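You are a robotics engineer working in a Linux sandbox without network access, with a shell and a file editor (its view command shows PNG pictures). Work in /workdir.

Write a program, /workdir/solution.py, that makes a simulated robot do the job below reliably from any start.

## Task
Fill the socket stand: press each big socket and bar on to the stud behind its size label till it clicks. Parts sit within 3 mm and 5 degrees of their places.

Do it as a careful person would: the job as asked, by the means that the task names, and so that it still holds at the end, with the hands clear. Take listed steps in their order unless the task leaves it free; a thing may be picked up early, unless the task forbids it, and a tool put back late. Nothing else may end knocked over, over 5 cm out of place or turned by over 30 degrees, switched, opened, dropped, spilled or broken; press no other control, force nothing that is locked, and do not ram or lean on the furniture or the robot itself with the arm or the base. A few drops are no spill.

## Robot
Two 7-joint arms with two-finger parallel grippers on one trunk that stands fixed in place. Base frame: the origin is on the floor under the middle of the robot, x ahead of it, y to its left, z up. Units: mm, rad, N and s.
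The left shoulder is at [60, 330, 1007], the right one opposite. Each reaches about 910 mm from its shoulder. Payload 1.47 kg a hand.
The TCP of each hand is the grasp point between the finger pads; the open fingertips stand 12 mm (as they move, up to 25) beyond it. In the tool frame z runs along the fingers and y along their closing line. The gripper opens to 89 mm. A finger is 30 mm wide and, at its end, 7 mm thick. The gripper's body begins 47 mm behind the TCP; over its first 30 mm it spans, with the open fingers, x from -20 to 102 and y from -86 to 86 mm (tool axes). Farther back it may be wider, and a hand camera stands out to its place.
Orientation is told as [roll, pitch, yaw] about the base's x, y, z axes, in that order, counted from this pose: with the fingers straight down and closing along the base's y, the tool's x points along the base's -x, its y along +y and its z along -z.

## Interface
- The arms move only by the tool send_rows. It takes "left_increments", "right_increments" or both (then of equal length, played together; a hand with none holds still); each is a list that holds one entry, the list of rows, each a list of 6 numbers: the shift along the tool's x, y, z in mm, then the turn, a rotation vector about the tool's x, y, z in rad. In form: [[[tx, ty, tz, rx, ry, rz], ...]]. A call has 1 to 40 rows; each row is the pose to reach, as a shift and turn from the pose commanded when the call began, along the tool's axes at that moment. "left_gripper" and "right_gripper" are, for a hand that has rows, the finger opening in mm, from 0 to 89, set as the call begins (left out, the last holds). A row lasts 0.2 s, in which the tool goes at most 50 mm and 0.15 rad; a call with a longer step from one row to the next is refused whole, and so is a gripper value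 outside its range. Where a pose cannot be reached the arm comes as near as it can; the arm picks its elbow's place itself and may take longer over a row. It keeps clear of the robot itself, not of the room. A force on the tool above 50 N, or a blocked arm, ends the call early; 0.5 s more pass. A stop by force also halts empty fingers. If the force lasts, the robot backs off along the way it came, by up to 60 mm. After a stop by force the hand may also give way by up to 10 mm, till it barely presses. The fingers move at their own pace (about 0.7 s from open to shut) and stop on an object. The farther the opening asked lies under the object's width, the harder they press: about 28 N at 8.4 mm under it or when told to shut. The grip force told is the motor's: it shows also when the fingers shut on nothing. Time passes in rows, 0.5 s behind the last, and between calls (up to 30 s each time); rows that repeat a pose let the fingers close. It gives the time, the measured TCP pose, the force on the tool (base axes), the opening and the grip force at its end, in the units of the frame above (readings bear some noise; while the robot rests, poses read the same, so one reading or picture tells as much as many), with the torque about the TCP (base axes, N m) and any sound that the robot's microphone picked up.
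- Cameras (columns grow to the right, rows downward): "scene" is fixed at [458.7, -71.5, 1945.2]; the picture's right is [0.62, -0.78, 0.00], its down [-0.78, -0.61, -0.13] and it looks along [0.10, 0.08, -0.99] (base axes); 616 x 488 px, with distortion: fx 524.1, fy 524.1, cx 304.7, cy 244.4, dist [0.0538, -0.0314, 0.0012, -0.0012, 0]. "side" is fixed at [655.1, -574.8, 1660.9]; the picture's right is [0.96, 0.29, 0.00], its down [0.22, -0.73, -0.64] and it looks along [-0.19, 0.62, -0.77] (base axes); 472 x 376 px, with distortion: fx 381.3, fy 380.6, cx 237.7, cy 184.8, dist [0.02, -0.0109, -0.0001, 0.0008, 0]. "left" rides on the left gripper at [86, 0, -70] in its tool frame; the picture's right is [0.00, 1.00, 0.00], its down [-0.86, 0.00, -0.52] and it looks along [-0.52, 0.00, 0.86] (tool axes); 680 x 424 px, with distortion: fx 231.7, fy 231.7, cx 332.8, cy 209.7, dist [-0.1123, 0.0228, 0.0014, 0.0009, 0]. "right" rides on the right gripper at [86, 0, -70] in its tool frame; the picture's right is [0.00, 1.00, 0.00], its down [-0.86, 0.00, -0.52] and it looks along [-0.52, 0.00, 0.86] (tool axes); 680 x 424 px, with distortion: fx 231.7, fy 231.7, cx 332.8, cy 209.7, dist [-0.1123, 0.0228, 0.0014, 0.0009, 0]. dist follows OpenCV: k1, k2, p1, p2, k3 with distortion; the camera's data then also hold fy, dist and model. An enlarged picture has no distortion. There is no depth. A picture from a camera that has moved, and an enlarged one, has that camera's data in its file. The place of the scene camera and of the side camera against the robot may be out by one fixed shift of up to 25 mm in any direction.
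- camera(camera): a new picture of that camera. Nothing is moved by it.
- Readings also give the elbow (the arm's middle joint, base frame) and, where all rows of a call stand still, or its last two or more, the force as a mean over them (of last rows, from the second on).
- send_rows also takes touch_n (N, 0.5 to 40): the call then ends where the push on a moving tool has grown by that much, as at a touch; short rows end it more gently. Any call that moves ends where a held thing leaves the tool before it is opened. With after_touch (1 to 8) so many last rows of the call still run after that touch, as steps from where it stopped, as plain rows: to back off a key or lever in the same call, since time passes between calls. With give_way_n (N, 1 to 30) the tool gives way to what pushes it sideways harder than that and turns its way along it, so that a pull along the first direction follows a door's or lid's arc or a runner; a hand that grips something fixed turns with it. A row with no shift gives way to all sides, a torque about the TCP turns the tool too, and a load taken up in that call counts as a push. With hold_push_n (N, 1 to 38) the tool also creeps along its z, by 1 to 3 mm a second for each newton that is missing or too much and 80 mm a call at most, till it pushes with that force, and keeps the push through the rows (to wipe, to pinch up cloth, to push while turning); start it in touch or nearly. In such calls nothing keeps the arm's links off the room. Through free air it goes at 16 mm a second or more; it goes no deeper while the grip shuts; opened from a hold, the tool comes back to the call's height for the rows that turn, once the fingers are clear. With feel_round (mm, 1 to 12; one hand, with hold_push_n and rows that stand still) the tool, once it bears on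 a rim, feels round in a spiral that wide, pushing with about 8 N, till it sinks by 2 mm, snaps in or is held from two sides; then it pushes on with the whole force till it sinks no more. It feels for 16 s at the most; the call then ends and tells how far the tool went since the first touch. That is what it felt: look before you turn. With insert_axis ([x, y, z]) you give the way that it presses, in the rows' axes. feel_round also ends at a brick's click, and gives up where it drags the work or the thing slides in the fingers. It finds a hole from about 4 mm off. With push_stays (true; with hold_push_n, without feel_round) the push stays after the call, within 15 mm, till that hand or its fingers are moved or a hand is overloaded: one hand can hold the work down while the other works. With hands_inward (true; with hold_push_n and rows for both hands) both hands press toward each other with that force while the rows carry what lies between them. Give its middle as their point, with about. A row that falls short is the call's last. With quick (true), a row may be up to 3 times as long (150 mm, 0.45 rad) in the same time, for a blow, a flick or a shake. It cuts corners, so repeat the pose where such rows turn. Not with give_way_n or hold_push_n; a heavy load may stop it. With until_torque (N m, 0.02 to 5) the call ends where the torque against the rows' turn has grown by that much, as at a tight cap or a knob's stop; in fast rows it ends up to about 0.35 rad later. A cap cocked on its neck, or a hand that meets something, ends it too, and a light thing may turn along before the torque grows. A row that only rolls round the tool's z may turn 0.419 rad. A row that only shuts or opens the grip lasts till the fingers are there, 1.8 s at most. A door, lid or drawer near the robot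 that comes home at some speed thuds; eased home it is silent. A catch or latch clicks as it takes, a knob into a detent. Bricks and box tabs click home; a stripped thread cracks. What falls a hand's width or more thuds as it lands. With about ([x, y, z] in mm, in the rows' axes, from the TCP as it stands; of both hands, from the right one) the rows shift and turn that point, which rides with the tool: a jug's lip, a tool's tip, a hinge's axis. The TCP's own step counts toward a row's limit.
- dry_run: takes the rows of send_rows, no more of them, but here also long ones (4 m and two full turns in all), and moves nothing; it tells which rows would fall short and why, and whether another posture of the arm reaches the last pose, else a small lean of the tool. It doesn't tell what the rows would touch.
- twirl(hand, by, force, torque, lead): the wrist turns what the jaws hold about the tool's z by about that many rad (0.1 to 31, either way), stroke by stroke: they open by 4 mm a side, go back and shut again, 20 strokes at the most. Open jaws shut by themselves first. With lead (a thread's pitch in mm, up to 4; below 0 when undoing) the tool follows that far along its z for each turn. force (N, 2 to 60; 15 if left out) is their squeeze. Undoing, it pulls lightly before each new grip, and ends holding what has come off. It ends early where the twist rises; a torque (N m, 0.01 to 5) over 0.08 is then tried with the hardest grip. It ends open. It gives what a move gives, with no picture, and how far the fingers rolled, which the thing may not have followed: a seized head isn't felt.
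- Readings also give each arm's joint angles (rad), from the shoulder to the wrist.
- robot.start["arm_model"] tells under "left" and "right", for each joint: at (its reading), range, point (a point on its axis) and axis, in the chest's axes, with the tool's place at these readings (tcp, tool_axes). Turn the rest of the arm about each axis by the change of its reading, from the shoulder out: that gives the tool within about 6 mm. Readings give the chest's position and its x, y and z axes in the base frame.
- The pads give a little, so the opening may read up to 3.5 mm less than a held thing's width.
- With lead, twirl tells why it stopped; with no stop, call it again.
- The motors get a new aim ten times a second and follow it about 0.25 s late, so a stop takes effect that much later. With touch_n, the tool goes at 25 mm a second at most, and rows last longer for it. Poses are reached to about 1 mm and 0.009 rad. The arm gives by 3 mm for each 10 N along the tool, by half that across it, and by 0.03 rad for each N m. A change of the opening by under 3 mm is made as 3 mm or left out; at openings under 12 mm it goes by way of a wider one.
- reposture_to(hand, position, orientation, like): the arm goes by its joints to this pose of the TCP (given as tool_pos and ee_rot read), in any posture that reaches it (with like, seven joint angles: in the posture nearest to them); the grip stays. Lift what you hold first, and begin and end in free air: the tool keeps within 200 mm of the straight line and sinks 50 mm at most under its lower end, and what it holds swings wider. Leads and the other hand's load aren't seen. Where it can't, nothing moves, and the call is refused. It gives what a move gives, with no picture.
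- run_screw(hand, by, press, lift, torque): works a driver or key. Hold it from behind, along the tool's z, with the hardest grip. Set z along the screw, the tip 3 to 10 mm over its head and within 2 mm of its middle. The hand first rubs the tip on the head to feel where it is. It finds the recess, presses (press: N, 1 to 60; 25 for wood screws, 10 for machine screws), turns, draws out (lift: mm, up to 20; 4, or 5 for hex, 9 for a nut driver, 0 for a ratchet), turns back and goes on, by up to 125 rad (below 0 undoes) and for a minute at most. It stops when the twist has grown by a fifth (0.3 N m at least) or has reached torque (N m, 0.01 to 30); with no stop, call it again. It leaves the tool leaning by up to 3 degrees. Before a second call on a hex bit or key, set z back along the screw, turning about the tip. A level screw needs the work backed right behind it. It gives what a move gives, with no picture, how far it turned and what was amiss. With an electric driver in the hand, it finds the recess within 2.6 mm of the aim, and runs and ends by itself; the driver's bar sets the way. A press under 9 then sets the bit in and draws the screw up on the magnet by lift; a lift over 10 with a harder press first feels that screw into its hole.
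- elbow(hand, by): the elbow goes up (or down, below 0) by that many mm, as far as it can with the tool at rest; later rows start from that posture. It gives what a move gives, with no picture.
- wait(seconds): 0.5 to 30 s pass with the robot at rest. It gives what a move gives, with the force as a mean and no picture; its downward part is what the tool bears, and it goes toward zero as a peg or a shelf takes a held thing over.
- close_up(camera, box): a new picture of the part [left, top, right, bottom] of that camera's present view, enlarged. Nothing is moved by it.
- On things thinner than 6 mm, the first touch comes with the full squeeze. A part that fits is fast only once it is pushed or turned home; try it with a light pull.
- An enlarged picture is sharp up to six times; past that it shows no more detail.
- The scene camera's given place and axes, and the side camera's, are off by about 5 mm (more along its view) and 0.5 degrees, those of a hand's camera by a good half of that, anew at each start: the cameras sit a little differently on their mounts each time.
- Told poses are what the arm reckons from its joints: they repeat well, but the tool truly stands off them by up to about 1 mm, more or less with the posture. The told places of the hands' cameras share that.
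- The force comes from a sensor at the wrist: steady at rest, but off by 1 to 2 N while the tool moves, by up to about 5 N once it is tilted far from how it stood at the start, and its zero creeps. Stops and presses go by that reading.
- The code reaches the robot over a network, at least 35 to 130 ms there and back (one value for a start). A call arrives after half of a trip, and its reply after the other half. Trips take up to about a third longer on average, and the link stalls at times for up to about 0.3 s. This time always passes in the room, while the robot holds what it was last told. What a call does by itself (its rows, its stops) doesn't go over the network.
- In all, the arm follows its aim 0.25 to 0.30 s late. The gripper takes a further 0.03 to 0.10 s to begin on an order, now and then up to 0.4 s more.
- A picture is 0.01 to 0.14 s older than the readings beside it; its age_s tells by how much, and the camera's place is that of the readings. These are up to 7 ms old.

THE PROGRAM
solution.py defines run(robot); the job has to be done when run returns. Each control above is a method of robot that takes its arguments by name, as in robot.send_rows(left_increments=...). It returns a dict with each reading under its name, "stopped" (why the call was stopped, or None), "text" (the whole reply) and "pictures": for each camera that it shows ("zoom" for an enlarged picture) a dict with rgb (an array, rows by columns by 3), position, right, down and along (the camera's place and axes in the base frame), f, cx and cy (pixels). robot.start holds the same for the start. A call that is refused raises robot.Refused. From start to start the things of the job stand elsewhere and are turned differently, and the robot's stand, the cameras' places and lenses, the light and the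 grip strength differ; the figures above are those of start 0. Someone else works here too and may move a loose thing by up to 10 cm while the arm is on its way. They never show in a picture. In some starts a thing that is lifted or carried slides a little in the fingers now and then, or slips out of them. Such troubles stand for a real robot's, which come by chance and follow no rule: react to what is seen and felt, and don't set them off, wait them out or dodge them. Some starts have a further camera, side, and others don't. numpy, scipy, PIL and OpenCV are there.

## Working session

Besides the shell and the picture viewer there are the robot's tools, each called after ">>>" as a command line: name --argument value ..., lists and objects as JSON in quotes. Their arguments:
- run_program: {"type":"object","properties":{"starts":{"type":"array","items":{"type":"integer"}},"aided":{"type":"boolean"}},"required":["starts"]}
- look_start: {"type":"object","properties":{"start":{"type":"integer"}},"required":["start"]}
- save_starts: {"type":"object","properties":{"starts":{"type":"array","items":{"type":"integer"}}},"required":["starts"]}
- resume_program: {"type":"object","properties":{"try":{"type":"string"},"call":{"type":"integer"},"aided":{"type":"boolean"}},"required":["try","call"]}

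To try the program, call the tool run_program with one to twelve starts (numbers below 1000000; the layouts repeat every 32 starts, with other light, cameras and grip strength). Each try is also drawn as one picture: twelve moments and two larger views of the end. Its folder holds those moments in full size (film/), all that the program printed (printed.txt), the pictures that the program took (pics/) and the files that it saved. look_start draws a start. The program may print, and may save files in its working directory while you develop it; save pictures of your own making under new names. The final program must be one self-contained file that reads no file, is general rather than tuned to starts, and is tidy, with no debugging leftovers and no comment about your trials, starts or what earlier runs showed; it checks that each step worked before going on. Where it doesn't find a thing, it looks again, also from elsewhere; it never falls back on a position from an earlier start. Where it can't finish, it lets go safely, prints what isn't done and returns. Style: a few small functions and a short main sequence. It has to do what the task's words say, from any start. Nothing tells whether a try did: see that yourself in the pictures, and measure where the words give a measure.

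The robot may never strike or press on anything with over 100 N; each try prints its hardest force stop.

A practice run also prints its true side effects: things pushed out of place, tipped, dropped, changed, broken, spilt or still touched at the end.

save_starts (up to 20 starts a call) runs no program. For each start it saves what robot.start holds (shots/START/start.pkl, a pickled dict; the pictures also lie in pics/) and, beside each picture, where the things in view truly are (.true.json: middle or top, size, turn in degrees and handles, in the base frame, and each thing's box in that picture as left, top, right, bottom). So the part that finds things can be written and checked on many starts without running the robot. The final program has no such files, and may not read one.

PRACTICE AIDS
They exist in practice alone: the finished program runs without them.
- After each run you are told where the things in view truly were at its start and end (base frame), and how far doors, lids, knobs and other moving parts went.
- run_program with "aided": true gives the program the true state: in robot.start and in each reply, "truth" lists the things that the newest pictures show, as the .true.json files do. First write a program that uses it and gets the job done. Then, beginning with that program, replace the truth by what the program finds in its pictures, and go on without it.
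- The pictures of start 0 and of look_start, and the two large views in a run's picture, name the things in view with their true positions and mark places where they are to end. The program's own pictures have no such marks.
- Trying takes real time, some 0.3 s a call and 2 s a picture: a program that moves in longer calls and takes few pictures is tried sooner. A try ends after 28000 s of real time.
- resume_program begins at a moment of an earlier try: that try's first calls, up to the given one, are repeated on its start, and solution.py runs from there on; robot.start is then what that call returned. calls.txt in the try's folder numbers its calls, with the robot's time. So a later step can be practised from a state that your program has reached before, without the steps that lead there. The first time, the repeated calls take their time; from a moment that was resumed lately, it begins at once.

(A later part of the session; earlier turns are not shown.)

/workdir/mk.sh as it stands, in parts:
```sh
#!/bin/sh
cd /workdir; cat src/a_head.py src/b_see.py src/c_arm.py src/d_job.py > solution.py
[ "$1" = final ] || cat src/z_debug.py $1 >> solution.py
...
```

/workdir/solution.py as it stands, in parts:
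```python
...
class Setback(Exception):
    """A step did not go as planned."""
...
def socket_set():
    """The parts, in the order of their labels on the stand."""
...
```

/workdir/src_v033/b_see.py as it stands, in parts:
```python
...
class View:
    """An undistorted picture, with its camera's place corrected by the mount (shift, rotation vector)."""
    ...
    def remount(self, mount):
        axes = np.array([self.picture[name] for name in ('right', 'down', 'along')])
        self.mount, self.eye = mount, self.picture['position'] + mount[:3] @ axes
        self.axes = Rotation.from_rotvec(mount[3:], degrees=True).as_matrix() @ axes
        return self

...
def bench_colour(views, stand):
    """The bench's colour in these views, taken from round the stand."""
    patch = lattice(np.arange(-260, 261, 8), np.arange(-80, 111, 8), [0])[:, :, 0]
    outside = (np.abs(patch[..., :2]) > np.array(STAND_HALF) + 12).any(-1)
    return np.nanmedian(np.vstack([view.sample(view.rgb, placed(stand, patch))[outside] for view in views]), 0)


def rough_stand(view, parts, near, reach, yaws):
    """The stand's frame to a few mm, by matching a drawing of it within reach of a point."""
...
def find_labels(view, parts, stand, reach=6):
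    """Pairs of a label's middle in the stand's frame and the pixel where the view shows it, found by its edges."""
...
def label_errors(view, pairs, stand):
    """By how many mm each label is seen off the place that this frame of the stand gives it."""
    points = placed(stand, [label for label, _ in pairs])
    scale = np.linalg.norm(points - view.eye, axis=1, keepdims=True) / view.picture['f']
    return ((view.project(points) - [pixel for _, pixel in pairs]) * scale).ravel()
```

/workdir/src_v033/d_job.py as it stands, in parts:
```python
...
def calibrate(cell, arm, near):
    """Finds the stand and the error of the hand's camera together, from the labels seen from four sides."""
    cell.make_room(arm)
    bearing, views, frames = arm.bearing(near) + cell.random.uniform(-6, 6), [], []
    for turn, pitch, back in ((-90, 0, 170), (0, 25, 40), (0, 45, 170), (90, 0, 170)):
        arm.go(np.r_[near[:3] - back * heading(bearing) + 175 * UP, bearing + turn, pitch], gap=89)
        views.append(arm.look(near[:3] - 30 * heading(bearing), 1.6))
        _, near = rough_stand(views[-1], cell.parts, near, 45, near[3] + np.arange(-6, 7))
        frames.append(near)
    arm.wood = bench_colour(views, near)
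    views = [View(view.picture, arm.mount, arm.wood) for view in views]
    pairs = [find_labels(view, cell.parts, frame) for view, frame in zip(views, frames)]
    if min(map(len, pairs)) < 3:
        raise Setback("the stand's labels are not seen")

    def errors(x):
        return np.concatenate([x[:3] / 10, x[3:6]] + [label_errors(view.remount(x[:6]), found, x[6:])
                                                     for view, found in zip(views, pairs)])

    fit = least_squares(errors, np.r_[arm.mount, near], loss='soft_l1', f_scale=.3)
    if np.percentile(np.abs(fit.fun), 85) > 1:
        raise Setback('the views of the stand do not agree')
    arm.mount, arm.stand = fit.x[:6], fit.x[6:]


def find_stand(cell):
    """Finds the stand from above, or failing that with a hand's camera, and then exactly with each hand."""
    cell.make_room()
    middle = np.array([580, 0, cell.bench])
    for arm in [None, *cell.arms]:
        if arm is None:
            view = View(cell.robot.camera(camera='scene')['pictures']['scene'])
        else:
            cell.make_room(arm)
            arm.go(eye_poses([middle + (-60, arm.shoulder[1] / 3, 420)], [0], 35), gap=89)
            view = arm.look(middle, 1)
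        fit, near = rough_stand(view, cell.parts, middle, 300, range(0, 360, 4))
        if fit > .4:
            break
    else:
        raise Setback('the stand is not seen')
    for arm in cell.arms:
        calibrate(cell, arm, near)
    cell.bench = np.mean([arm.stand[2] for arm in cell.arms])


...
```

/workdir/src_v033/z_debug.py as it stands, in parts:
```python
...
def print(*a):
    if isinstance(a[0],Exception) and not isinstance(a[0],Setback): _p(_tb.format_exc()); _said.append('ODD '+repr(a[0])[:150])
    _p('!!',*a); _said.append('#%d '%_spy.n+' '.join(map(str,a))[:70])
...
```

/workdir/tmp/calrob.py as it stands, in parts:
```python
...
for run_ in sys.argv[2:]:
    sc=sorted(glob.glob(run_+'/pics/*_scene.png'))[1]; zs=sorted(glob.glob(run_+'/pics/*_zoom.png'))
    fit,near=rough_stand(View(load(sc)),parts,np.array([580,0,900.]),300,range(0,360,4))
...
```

```bash
cd /workdir && python3 - <<'E'
p='src/d_job.py'; s=open(p).read()
old=s[s.index("    views = [View(view.picture, arm.mount, arm.wood) for view in views]\n    pairs"):s.index("def find_stand(cell)")]
new='''    views = [View(view.picture, arm.mount, arm.wood) for view in views]
    found = np.r_[arm.mount, near]
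    for _ in range(6):      # each fit tells better where to look for the labels
        found, misfit = fit_camera(views, cell.parts, frames, found)
        frames = [found[6:]] * len(views)
    if misfit > 1:
        raise Setback('the views of the stand do not agree')
    arm.mount, arm.stand = found[:6], found[6:]


'''
s=s.replace(old,new); open(p,'w').write(s)
p='src/b_see.py'; s=open(p).read()
s=s.rstrip('\n')+'''


def fit_camera(views, parts, frames, guess):
    """The camera's error and the stand's frame that best explain the labels near these frames, and the misfit."""
    pairs = [find_labels(view.remount(guess[:6]), parts, frame) for view, frame in zip(views, frames)]

    def errors(x):
        return np.concatenate([x[:3] / 10, x[3:6]] + [label_errors(view.remount(x[:6]), found, x[6:])
                                                     for view, found in zip(views, pairs) if found])

    fit = least_squares(errors, guess, loss='soft_l1', f_scale=.3)
    return fit.x, np.percentile(np.abs(fit.fun), 85) if min(map(len, pairs)) > 2 else np.inf

'''
open(p,'w').write(s)
E
./mk.sh final; grep -n "def fit_camera" -B3 -A18 solution.py; grep -n "^def calibrate" -A22 solution.py; ls shots | wc -l; ls runs | sed 's/.*start//' | sort -n | uniq | wc -l
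cat > tmp/calall.py <<'E'
import sys,json,glob,time,numpy as np,cv2
sys.path.insert(0,'/workdir')
from solution import *
np.set_printoptions(precision=1,suppress=True,linewidth=200)
def load(f):
    p=json.load(open(f.replace('.png','.json'))); p['rgb']=cv2.imread(f)[...,::-1].copy()
    for k in('position','right','down','along'): p[k]=np.array(p[k])
    return p
parts=socket_set()
def cal(pics,near):
    views=[];frames=[]
    for p in pics:
        views.append(View(p)); q,near=rough_stand(views[-1],parts,near,45,near[3]+np.arange(-6,7)); frames.append(near)
    wood=bench_colour(views,near); views=[View(v.picture,np.zeros(6),wood) for v in views]
    x=np.r_[np.zeros(6),near]
    for r in range(6):
        x,m=fit_camera(views,parts,frames,x); frames=[x[6:]]*4
    return x,m,wood
seen=set()
for run_ in sys.argv[2:]:
    k=run_.split('start')[1]
    if k in seen: continue
    seen.add(k)
    sc=sorted(glob.glob(run_+'/pics/*_scene.png')); zs=sorted(glob.glob(run_+'/pics/*_zoom.png'))
    if len(sc)<2 or len(zs)<8: continue
    fit,near=rough_stand(View(load(sc[1])),parts,np.array([580,0,900.]),300,range(0,360,4))
    line='%s %.2f'%(k,fit)
    for a in (0,) if '822' in run_ else (0,1):
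        pics=[load(f) for f in zs[4*a:4*a+4]]
        x,m,w=cal(pics,near); line+=' | z%.0f m%.2f d%.0f'%(x[2],m,np.linalg.norm(x[6:8]-near[:2]))
        for off in eval(sys.argv[1]):
            y,m,_=cal([dict(p,position=p['position']+(x[2]-off)*p['along']) for p in pics],near); line+=' %s'%('ok' if m<1 and np.abs(y-x)[6:9].max()<.5 else 'rej' if m>=1 else 'WRONG%.1f'%np.abs(y-x)[6:9].max())
    print(line,flush=True)
E
(python3 tmp/calall.py "(-18,18)" runs/033_* runs/031_* > tmp/ca1.txt &  python3 tmp/calall.py "(-18,18)" runs/026_* runs/025_* > tmp/ca2.txt; wait); cat tmp/ca1.txt tmp/ca2.txt
```

```text
1429 solution.py
427-    return ((view.project(points) - [pixel for _, pixel in pairs]) * scale).ravel()
428-
429-
430:def fit_camera(views, parts, frames, guess):
431-    """The camera's error and the stand's frame that best explain the labels near these frames, and the misfit."""
432-    pairs = [find_labels(view.remount(guess[:6]), parts, frame) for view, frame in zip(views, frames)]
433-
434-    def errors(x):
435-        return np.concatenate([x[:3] / 10, x[3:6]] + [label_errors(view.remount(x[:6]), found, x[6:])
436-                                                     for view, found in zip(views, pairs) if found])
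437-
438-    fit = least_squares(errors, guess, loss='soft_l1', f_scale=.3)
439-    return fit.x, np.percentile(np.abs(fit.fun), 85) if min(map(len, pairs)) > 2 else np.inf
440-
441-
442-# ---------------------------------------------------------------- the arm
443-
444-REACH = 643         # from the shoulder to the wrist
445-NATURAL = [0, 0, 0, 1.6, 0, 1.6, 0]     # joint angles with the elbow up
446-CAMERA_AT = np.array([86., 0., -70.])   # in the tool's axes
447-CAMERA_AXES = np.array([[0, 1, 0], [-.8554, 0, -.518], [-.518, 0, .8554]])
448-
831:def calibrate(cell, arm, near):
832-    """Finds the stand and the error of the hand's camera together, from the labels seen from four sides."""
833-    cell.make_room(arm)
834-    bearing, views, frames = arm.bearing(near) + cell.random.uniform(-6, 6), [], []
835-    for turn, pitch, back in ((-90, 0, 170), (0, 25, 40), (0, 45, 170), (90, 0, 170)):
836-        arm.go(np.r_[near[:3] - back * heading(bearing) + 175 * UP, bearing + turn, pitch], gap=89)
837-        views.append(arm.look(near[:3] - 30 * heading(bearing), 1.6))
838-        _, near = rough_stand(views[-1], cell.parts, near, 45, near[3] + np.arange(-6, 7))
839-        frames.append(near)
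840-    arm.wood = bench_colour(views, near)
841-    views = [View(view.picture, arm.mount, arm.wood) for view in views]
842-    found = np.r_[arm.mount, near]
843-    for _ in range(6):      # each fit tells better where to look for the labels
844-        found, misfit = fit_camera(views, cell.parts, frames, found)
845-        frames = [found[6:]] * len(views)
846-    if misfit > 1:
847-        raise Setback('the views of the stand do not agree')
848-    arm.mount, arm.stand = found[:6], found[6:]
849-
850-
851-def find_stand(cell):
852-    """Finds the stand from above, or failing that with a hand's camera, and then exactly with each hand."""
853-    cell.make_room()
32
80
650 0.69 | z4 m0.23 d3 ok ok | z3 m0.22 d1 ok ok
685 0.69 | z1 m0.23 d6 ok ok | z3 m0.21 d4 ok ok
718 0.64 | z3 m0.20 d3 ok ok | z-1 m0.24 d1 ok ok
752 0.67 | z-5 m0.36 d2 ok ok | z4 m0.30 d2 ok ok
785 0.71 | z3 m0.24 d1 ok ok | z2 m0.31 d2 rej ok
822 0.61 | z-12 m0.27 d8 ok rej
512 0.73 | z3 m0.33 d13 ok ok | z-1 m0.21 d12 ok ok
513 0.68 | z2 m0.18 d22 ok ok | z1 m0.27 d21 ok ok
514 0.67 | z5 m0.18 d7 ok ok | z3 m0.21 d9 ok ok
516 0.66 | z1 m0.22 d11 ok ok | z-1 m0.28 d13 ok ok
517 0.71 | z2 m0.33 d9 ok ok | z-0 m0.20 d9 ok ok
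519 0.70 | z-2 m0.19 d13 ok ok | z-7 m0.19 d13 ok ok
520 0.63 | z-2 m0.15 d6 ok ok | z-6 m0.27 d7 ok ok
523 0.61 | z2 m0.25 d17 ok ok | z-1 m0.24 d16 ok ok
531 0.70 | z8 m0.24 d8 ok ok | z2 m0.32 d9 ok ok
532 0.62 | z-6 m0.24 d4 ok ok | z-0 m0.24 d4 ok ok
131 0.64 | z-1 m0.26 d2 ok ok | z0 m0.24 d4 ok ok
166 0.69 | z1 m0.26 d11 ok ok | z3 m0.24 d9 ok ok
201 0.67 | z-2 m0.44 d13 ok ok | z3 m0.21 d11 ok ok
236 0.67 | z1 m0.30 d10 ok ok | z-3 m0.27 d12 ok ok
271 0.62 | z-3 m0.31 d4 ok ok | z-6 m0.17 d4 ok ok
306 0.56 | z4 m0.22 d11 ok ok | z6 m0.39 d10 ok ok
341 0.76 | z-0 m0.42 d13 ok ok | z-5 m0.22 d10 ok ok
376 0.76 | z-1 m0.23 d2 ok ok | z2 m0.20 d1 ok ok
411 0.71 | z2 m0.23 d10 ok ok | z-1 m0.26 d9 ok ok
446 0.60 | z4 m0.19 d11 ok ok | z-2 m0.22 d12 ok ok
102 0.75 | z0 m0.20 d23 ok ok | z3 m0.16 d21 ok ok
105 0.67 | z-2 m0.23 d4 ok ok | z4 m0.18 d8 ok ok
74 0.65 | z4 m0.19 d7 ok ok | z0 m0.21 d7 ok ok
77 0.62 | z-2 m0.20 d20 ok ok | z-1 m0.22 d19 ok ok
78 0.67 | z-0 m0.23 d6 ok ok | z-4 m0.23 d8 ok ok
79 0.67 | z-5 m0.23 d9 ok ok | z2 m0.23 d8 ok ok
80 0.69 | z2 m0.25 d9 rej ok | z3 m0.40 d9 ok ok
81 0.60 | z1 m0.27 d11 rej ok | z4 m0.35 d9 ok ok
```

>>> run_program --starts '[822,855,889,922,956,989]'

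```text
start 822: the program ran to its end; ended at 1071 s after 662 calls; force stops 0; side effects: none; picture: runs/034_start822/film.png
truly, at the start (base frame, mm): socket stand middle [594.0, -34.0, 916.0], turned -94.0 degrees; short ten millimetre socket middle [486.0, 119.0, 919.0], turned -75.0 degrees; short twelve millimetre socket middle [554.0, 308.0, 919.0], turned -119.0 degrees; short thirteen millimetre socket middle [506.0, -349.0, 911.0], turned 19.0 degrees; short fourteen millimetre socket middle [637.0, -263.0, 919.0], turned -131.0 degrees; short fifteen millimetre socket middle [483.0, -284.0, 919.0], turned -117.0 degrees; short seventeen millimetre socket middle [621.0, -366.0, 912.0], turned 83.0 degrees; short nineteen millimetre socket middle [504.0, 205.0, 919.0], turned -84.0 degrees; short twenty-two millimetre socket middle [587.0, 249.0, 919.0], turned -88.0 degrees; deep thirteen millimetre socket middle [780.0, -153.0, 938.0], turned -86.0 degrees; deep seventeen millimetre socket middle [633.0, 190.0, 938.0], turned -98.0 degrees; deep nineteen millimetre socket middle [624.0, 345.0, 938.0], turned -108.0 degrees; deep twenty-one millimetre socket middle [688.0, 209.0, 938.0], turned -48.0 degrees; deep twenty-four millimetre socket middle [704.0, 292.0, 938.0], turned -88.0 degrees; short half-inch bar middle [684.0, -335.0, 910.0], turned -57.0 degrees; long half-inch bar middle [723.0, -255.0, 962.0], turned -109.0 degrees
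truly, at the end (base frame, mm): socket stand middle [594.0, -34.0, 916.0], turned -94.0 degrees; short ten millimetre socket middle [578.0, 121.0, 939.0], turned -93.0 degrees; short twelve millimetre socket middle [575.0, 77.0, 939.0], turned 174.0 degrees; short thirteen millimetre socket middle [573.0, 34.0, 939.0], turned 176.0 degrees; short fourteen millimetre socket middle [570.0, -10.0, 939.0], turned 175.0 degrees; short fifteen millimetre socket middle [567.0, -54.0, 939.0], turned -93.0 degrees; short seventeen millimetre socket middle [564.0, -98.0, 939.0], turned -4.0 degrees; short nineteen millimetre socket middle [561.0, -142.0, 939.0], turned -93.0 degrees; short twenty-two millimetre socket middle [558.0, -186.0, 939.0], turned -95.0 degrees; deep thirteen millimetre socket middle [646.0, 113.0, 959.0], turned -92.0 degrees; deep seventeen millimetre socket middle [643.0, 63.0, 959.0], turned 175.0 degrees; deep nineteen millimetre socket middle [640.0, 13.0, 959.0], turned 175.0 degrees; deep twenty-one millimetre socket middle [636.0, -37.0, 959.0], turned -96.0 degrees; deep twenty-four millimetre socket middle [633.0, -87.0, 959.0], turned 175.0 degrees; short half-inch bar middle [630.0, -137.0, 958.0], turned -93.0 degrees; long half-inch bar middle [626.0, -187.0, 983.0], turned -94.0 degrees
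the right arm was stopped: stopped in row 5 (right hand): the held thing left the tool; the commanded pose is now the measured one
the left arm was stopped: stopped in row 5 (left hand): the held thing left the tool; the commanded pose is now the measured one
Not on their studs: none

start 855: the program ran to its end; ended at 1041 s after 604 calls; force stops 0; side effects: none; picture: runs/034_start855/film.png
truly, at the start (base frame, mm): socket stand middle [555.0, 27.0, 916.0], turned -94.0 degrees; short ten millimetre socket middle [437.0, 194.0, 919.0], turned -64.0 degrees; short twelve millimetre socket middle [441.0, 312.0, 919.0], turned -81.0 degrees; short thirteen millimetre socket middle [450.0, -272.0, 919.0], turned -117.0 degrees; short fourteen millimetre socket middle [638.0, -218.0, 919.0], turned -123.0 degrees; short fifteen millimetre socket middle [450.0, -205.0, 911.0], turned -174.0 degrees; short seventeen millimetre socket middle [515.0, -291.0, 919.0], turned -102.0 degrees; short nineteen millimetre socket middle [443.0, 245.0, 919.0], turned -108.0 degrees; short twenty-two millimetre socket middle [523.0, 314.0, 919.0], turned -99.0 degrees; deep thirteen millimetre socket middle [692.0, -96.0, 911.0], turned 95.0 degrees; deep seventeen millimetre socket middle [581.0, 296.0, 938.0], turned -92.0 degrees; deep nineteen millimetre socket middle [507.0, 363.0, 938.0], turned -69.0 degrees; deep twenty-one millimetre socket middle [640.0, 264.0, 938.0], turned -101.0 degrees; deep twenty-four millimetre socket middle [622.0, 359.0, 916.0], turned -62.0 degrees; short half-inch bar middle [667.0, -338.0, 937.0], turned -75.0 degrees; long half-inch bar middle [606.0, -271.0, 962.0], turned -119.0 degrees
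truly, at the end (base frame, mm): socket stand middle [555.0, 27.0, 916.0], turned -94.0 degrees; short ten millimetre socket middle [539.0, 182.0, 939.0], turned -4.0 degrees; short twelve millimetre socket middle [536.0, 138.0, 939.0], turned 175.0 degrees; short thirteen millimetre socket middle [533.0, 94.0, 939.0], turned -93.0 degrees; short fourteen millimetre socket middle [530.0, 51.0, 939.0], turned -92.0 degrees; short fifteen millimetre socket middle [527.0, 7.0, 939.0], turned -92.0 degrees; short seventeen millimetre socket middle [525.0, -37.0, 939.0], turned -95.0 degrees; short nineteen millimetre socket middle [522.0, -81.0, 939.0], turned 174.0 degrees; short twenty-two millimetre socket middle [519.0, -125.0, 939.0], turned 175.0 degrees; deep thirteen millimetre socket middle [607.0, 174.0, 959.0], turned 175.0 degrees; deep seventeen millimetre socket middle [603.0, 124.0, 958.0], turned -94.0 degrees; deep nineteen millimetre socket middle [599.0, 75.0, 959.0], turned -94.0 degrees; deep twenty-one millimetre socket middle [597.0, 24.0, 958.0], turned 174.0 degrees; deep twenty-four millimetre socket middle [593.0, -26.0, 959.0], turned 85.0 degrees; short half-inch bar middle [590.0, -76.0, 958.0], turned -5.0 degrees; long half-inch bar middle [587.0, -126.0, 983.0], turned -94.0 degrees
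10 is gone
Not on their studs: none

start 889: the program ran to its end; ended at 1193 s after 713 calls; force stops 0; side effects: none; picture: runs/034_start889/film.png
truly, at the start (base frame, mm): socket stand middle [548.0, 25.0, 916.0], turned -86.0 degrees; short ten millimetre socket middle [533.0, 295.0, 919.0], turned -93.0 degrees; short twelve millimetre socket middle [481.0, 298.0, 911.0], turned 26.0 degrees; short thirteen millimetre socket middle [446.0, -238.0, 919.0], turned -118.0 degrees; short fourteen millimetre socket middle [587.0, -242.0, 919.0], turned -92.0 degrees; short fifteen millimetre socket middle [505.0, -263.0, 919.0], turned -94.0 degrees; short seventeen millimetre socket middle [571.0, -312.0, 919.0], turned -126.0 degrees; short nineteen millimetre socket middle [461.0, 246.0, 919.0], turned -96.0 degrees; short twenty-two millimetre socket middle [537.0, 346.0, 919.0], turned -89.0 degrees; deep thirteen millimetre socket middle [697.0, -168.0, 938.0], turned -106.0 degrees; deep seventeen millimetre socket middle [614.0, 327.0, 912.0], turned 178.0 degrees; deep nineteen millimetre socket middle [509.0, 420.0, 913.0], turned 76.0 degrees; deep twenty-one millimetre socket middle [607.0, 254.0, 938.0], turned -80.0 degrees; deep twenty-four millimetre socket middle [597.0, 391.0, 938.0], turned -103.0 degrees; short half-inch bar middle [619.0, -294.0, 937.0], turned -83.0 degrees; long half-inch bar middle [671.0, -231.0, 962.0], turned -118.0 degrees
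truly, at the end (base frame, mm): socket stand middle [548.0, 25.0, 916.0], turned -86.0 degrees; short ten millimetre socket middle [511.0, 177.0, 939.0], turned 4.0 degrees; short twelve millimetre socket middle [514.0, 133.0, 939.0], turned -86.0 degrees; short thirteen millimetre socket middle [517.0, 89.0, 939.0], turned -87.0 degrees; short fourteen millimetre socket middle [520.0, 45.0, 939.0], turned 6.0 degrees; short fifteen millimetre socket middle [523.0, 1.0, 939.0], turned 3.0 degrees; short seventeen millimetre socket middle [526.0, -43.0, 939.0], turned 5.0 degrees; short nineteen millimetre socket middle [530.0, -86.0, 939.0], turned -85.0 degrees; short twenty-two millimetre socket middle [533.0, -130.0, 939.0], turned 95.0 degrees; deep thirteen millimetre socket middle [579.0, 177.0, 959.0], turned 4.0 degrees; deep seventeen millimetre socket middle [583.0, 128.0, 959.0], turned 92.0 degrees; deep nineteen millimetre socket middle [586.0, 78.0, 959.0], turned 94.0 degrees; deep twenty-one millimetre socket middle [590.0, 28.0, 958.0], turned -87.0 degrees; deep twenty-four millimetre socket middle [593.0, -22.0, 959.0], turned -177.0 degrees; short half-inch bar middle [597.0, -72.0, 958.0], turned 93.0 degrees; long half-inch bar middle [600.0, -122.0, 983.0], turned -85.0 degrees
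the left arm was stopped: stopped in row 12 (left hand): the held thing left the tool; the commanded pose is now the measured one
the right arm was stopped: stopped in row 17 (right hand): the held thing left the tool; the commanded pose is now the measured one
the left arm was stopped: stopped in row 15 (left hand): the held thing left the tool; the commanded pose is now the measured one
Not on their studs: none

start 922: the program ran to its end; ended at 927 s after 549 calls; force stops 0; side effects: none; picture: runs/034_start922/film.png
truly, at the start (base frame, mm): socket stand middle [611.0, 68.0, 916.0], turned -89.0 degrees; short ten millimetre socket middle [564.0, 318.0, 919.0], turned -54.0 degrees; short twelve millimetre socket middle [523.0, 390.0, 919.0], turned -102.0 degrees; short thirteen millimetre socket middle [536.0, -203.0, 919.0], turned -82.0 degrees; short fourteen millimetre socket middle [617.0, -155.0, 919.0], turned -88.0 degrees; short fifteen millimetre socket middle [511.0, -135.0, 919.0], turned -126.0 degrees; short seventeen millimetre socket middle [636.0, -256.0, 919.0], turned -132.0 degrees; short nineteen millimetre socket middle [634.0, 354.0, 919.0], turned -88.0 degrees; short twenty-two millimetre socket middle [568.0, 376.0, 919.0], turned -95.0 degrees; deep thirteen millimetre socket middle [661.0, -194.0, 938.0], turned -106.0 degrees; deep seventeen millimetre socket middle [696.0, 357.0, 938.0], turned -64.0 degrees; deep nineteen millimetre socket middle [594.0, 456.0, 913.0], turned 91.0 degrees; deep twenty-one millimetre socket middle [682.0, 307.0, 914.0], turned 172.0 degrees; deep twenty-four millimetre socket middle [679.0, 411.0, 938.0], turned -88.0 degrees; short half-inch bar middle [586.0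, -278.0, 937.0], turned -95.0 degrees; long half-inch bar middle [719.0, -247.0, 962.0], turned -87.0 degrees
truly, at the end (base frame, mm): socket stand middle [611.0, 68.0, 916.0], turned -89.0 degrees; short ten millimetre socket middle [582.0, 221.0, 939.0], turned -90.0 degrees; short twelve millimetre socket middle [583.0, 177.0, 939.0], turned -180.0 degrees; short thirteen millimetre socket middle [583.0, 133.0, 939.0], turned -91.0 degrees; short fourteen millimetre socket middle [584.0, 89.0, 939.0], turned 1.0 degrees; short fifteen millimetre socket middle [585.0, 45.0, 939.0], turned 179.0 degrees; short seventeen millimetre socket middle [586.0, 1.0, 939.0], turned -91.0 degrees; short nineteen millimetre socket middle [586.0, -43.0, 939.0], turned 91.0 degrees; short twenty-two millimetre socket middle [587.0, -86.0, 939.0], turned -179.0 degrees; deep thirteen millimetre socket middle [650.0, 219.0, 958.0], turned -91.0 degrees; deep seventeen millimetre socket middle [651.0, 169.0, 959.0], turned -91.0 degrees; deep nineteen millimetre socket middle [652.0, 118.0, 959.0], turned -178.0 degrees; deep twenty-one millimetre socket middle [653.0, 69.0, 959.0], turned 91.0 degrees; deep twenty-four millimetre socket middle [653.0, 19.0, 959.0], turned -91.0 degrees; short half-inch bar middle [654.0, -31.0, 958.0], turned 1.0 degrees; long half-inch bar middle [655.0, -81.0, 983.0], turned -89.0 degrees
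Not on their studs: none

start 956: the program ran to its end; ended at 881 s after 520 calls; force stops 0; side effects: none; picture: runs/034_start956/film.png
truly, at the start (base frame, mm): socket stand middle [536.0, -24.0, 916.0], turned -83.0 degrees; short ten millimetre socket middle [523.0, 240.0, 919.0], turned -94.0 degrees; short twelve millimetre socket middle [442.0, 256.0, 911.0], turned -133.0 degrees; short thirteen millimetre socket middle [445.0, -328.0, 919.0], turned -88.0 degrees; short fourteen millimetre socket middle [596.0, -258.0, 919.0], turned -119.0 degrees; short fifteen millimetre socket middle [480.0, -256.0, 919.0], turned -134.0 degrees; short seventeen millimetre socket middle [556.0, -314.0, 912.0], turned -148.0 degrees; short nineteen millimetre socket middle [474.0, 201.0, 919.0], turned -100.0 degrees; short twenty-two millimetre socket middle [497.0, 308.0, 919.0], turned -100.0 degrees; deep thirteen millimetre socket middle [691.0, -207.0, 938.0], turned -116.0 degrees; deep seventeen millimetre socket middle [597.0, 236.0, 912.0], turned 177.0 degrees; deep nineteen millimetre socket middle [542.0, 360.0, 938.0], turned -94.0 degrees; deep twenty-one millimetre socket middle [603.0, 201.0, 938.0], turned -82.0 degrees; deep twenty-four millimetre socket middle [593.0, 325.0, 938.0], turned -92.0 degrees; short half-inch bar middle [711.0, -391.0, 937.0], turned -70.0 degrees; long half-inch bar middle [671.0, -318.0, 962.0], turned -70.0 degrees
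truly, at the end (base frame, mm): socket stand middle [536.0, -24.0, 916.0], turned -83.0 degrees; short ten millimetre socket middle [491.0, 125.0, 939.0], turned -172.0 degrees; short twelve millimetre socket middle [497.0, 81.0, 939.0], turned 97.0 degrees; short thirteen millimetre socket middle [502.0, 38.0, 939.0], turned 9.0 degrees; short fourteen millimetre socket middle [507.0, -6.0, 939.0], turned -82.0 degrees; short fifteen millimetre socket middle [513.0, -49.0, 939.0], turned -83.0 degrees; short seventeen millimetre socket middle [518.0, -93.0, 939.0], turned -85.0 degrees; short nineteen millimetre socket middle [523.0, -137.0, 939.0], turned -171.0 degrees; short twenty-two millimetre socket middle [529.0, -181.0, 939.0], turned -175.0 degrees; deep thirteen millimetre socket middle [559.0, 130.0, 959.0], turned -85.0 degrees; deep seventeen millimetre socket middle [565.0, 80.0, 959.0], turned 96.0 degrees; deep nineteen millimetre socket middle [572.0, 30.0, 959.0], turned -172.0 degrees; deep twenty-one millimetre socket middle [578.0, -20.0, 959.0], turned -85.0 degrees; deep twenty-four millimetre socket middle [584.0, -69.0, 959.0], turned -174.0 degrees; short half-inch bar middle [590.0, -119.0, 958.0], turned -83.0 degrees; long half-inch bar middle [596.0, -168.0, 983.0], turned -82.0 degrees
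Not on their studs: none

start 989: the program ran to its end; ended at 922 s after 543 calls; force stops 0; side effects: none; picture: runs/034_start989/film.png
truly, at the start (base frame, mm): socket stand middle [521.0, 21.0, 916.0], turned -83.0 degrees; short ten millimetre socket middle [521.0, 246.0, 919.0], turned -77.0 degrees; short twelve millimetre socket middle [588.0, 292.0, 919.0], turned -121.0 degrees; short thirteen millimetre socket middle [463.0, -276.0, 911.0], turned 39.0 degrees; short fourteen millimetre socket middle [532.0, -251.0, 919.0], turned -144.0 degrees; short fifteen millimetre socket middle [447.0, -202.0, 919.0], turned -90.0 degrees; short seventeen millimetre socket middle [550.0, -299.0, 919.0], turned -93.0 degrees; short nineteen millimetre socket middle [438.0, 264.0, 919.0], turned -74.0 degrees; short twenty-two millimetre socket middle [534.0, 323.0, 915.0], turned 105.0 degrees; deep thirteen millimetre socket middle [641.0, -161.0, 938.0], turned -105.0 degrees; deep seventeen millimetre socket middle [636.0, 274.0, 938.0], turned -80.0 degrees; deep nineteen millimetre socket middle [513.0, 382.0, 938.0], turned -101.0 degrees; deep twenty-one millimetre socket middle [650.0, 148.0, 938.0], turned -83.0 degrees; deep twenty-four millimetre socket middle [654.0, 354.0, 938.0], turned -91.0 degrees; short half-inch bar middle [620.0, -279.0, 937.0], turned -115.0 degrees; long half-inch bar middle [666.0, -233.0, 962.0], turned -100.0 degrees
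truly, at the end (base frame, mm): socket stand middle [521.0, 21.0, 916.0], turned -83.0 degrees; short ten millimetre socket middle [476.0, 171.0, 939.0], turned -81.0 degrees; short twelve millimetre socket middle [482.0, 127.0, 939.0], turned -173.0 degrees; short thirteen millimetre socket middle [487.0, 83.0, 939.0], turned -173.0 degrees; short fourteen millimetre socket middle [493.0, 40.0, 939.0], turned -81.0 degrees; short fifteen millimetre socket middle [498.0, -4.0, 939.0], turned 7.0 degrees; short seventeen millimetre socket middle [504.0, -47.0, 939.0], turned 7.0 degrees; short nineteen millimetre socket middle [509.0, -91.0, 939.0], turned -82.0 degrees; short twenty-two millimetre socket middle [515.0, -135.0, 939.0], turned 6.0 degrees; deep thirteen millimetre socket middle [544.0, 175.0, 958.0], turned -84.0 degrees; deep seventeen millimetre socket middle [550.0, 126.0, 959.0], turned -84.0 degrees; deep nineteen millimetre socket middle [557.0, 76.0, 958.0], turned -175.0 degrees; deep twenty-one millimetre socket middle [563.0, 26.0, 959.0], turned -175.0 degrees; deep twenty-four millimetre socket middle [569.0, -24.0, 959.0], turned -173.0 degrees; short half-inch bar middle [576.0, -73.0, 958.0], turned -173.0 degrees; long half-inch bar middle [582.0, -122.0, 983.0], turned -83.0 degrees
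Not on their studs: none
```

```bash
cd /workdir && cp solution.py tmp/final_034.py && df -h /workdir | tail -1
```

```text
/dev/vda        252G   17G   65G  21% /
```

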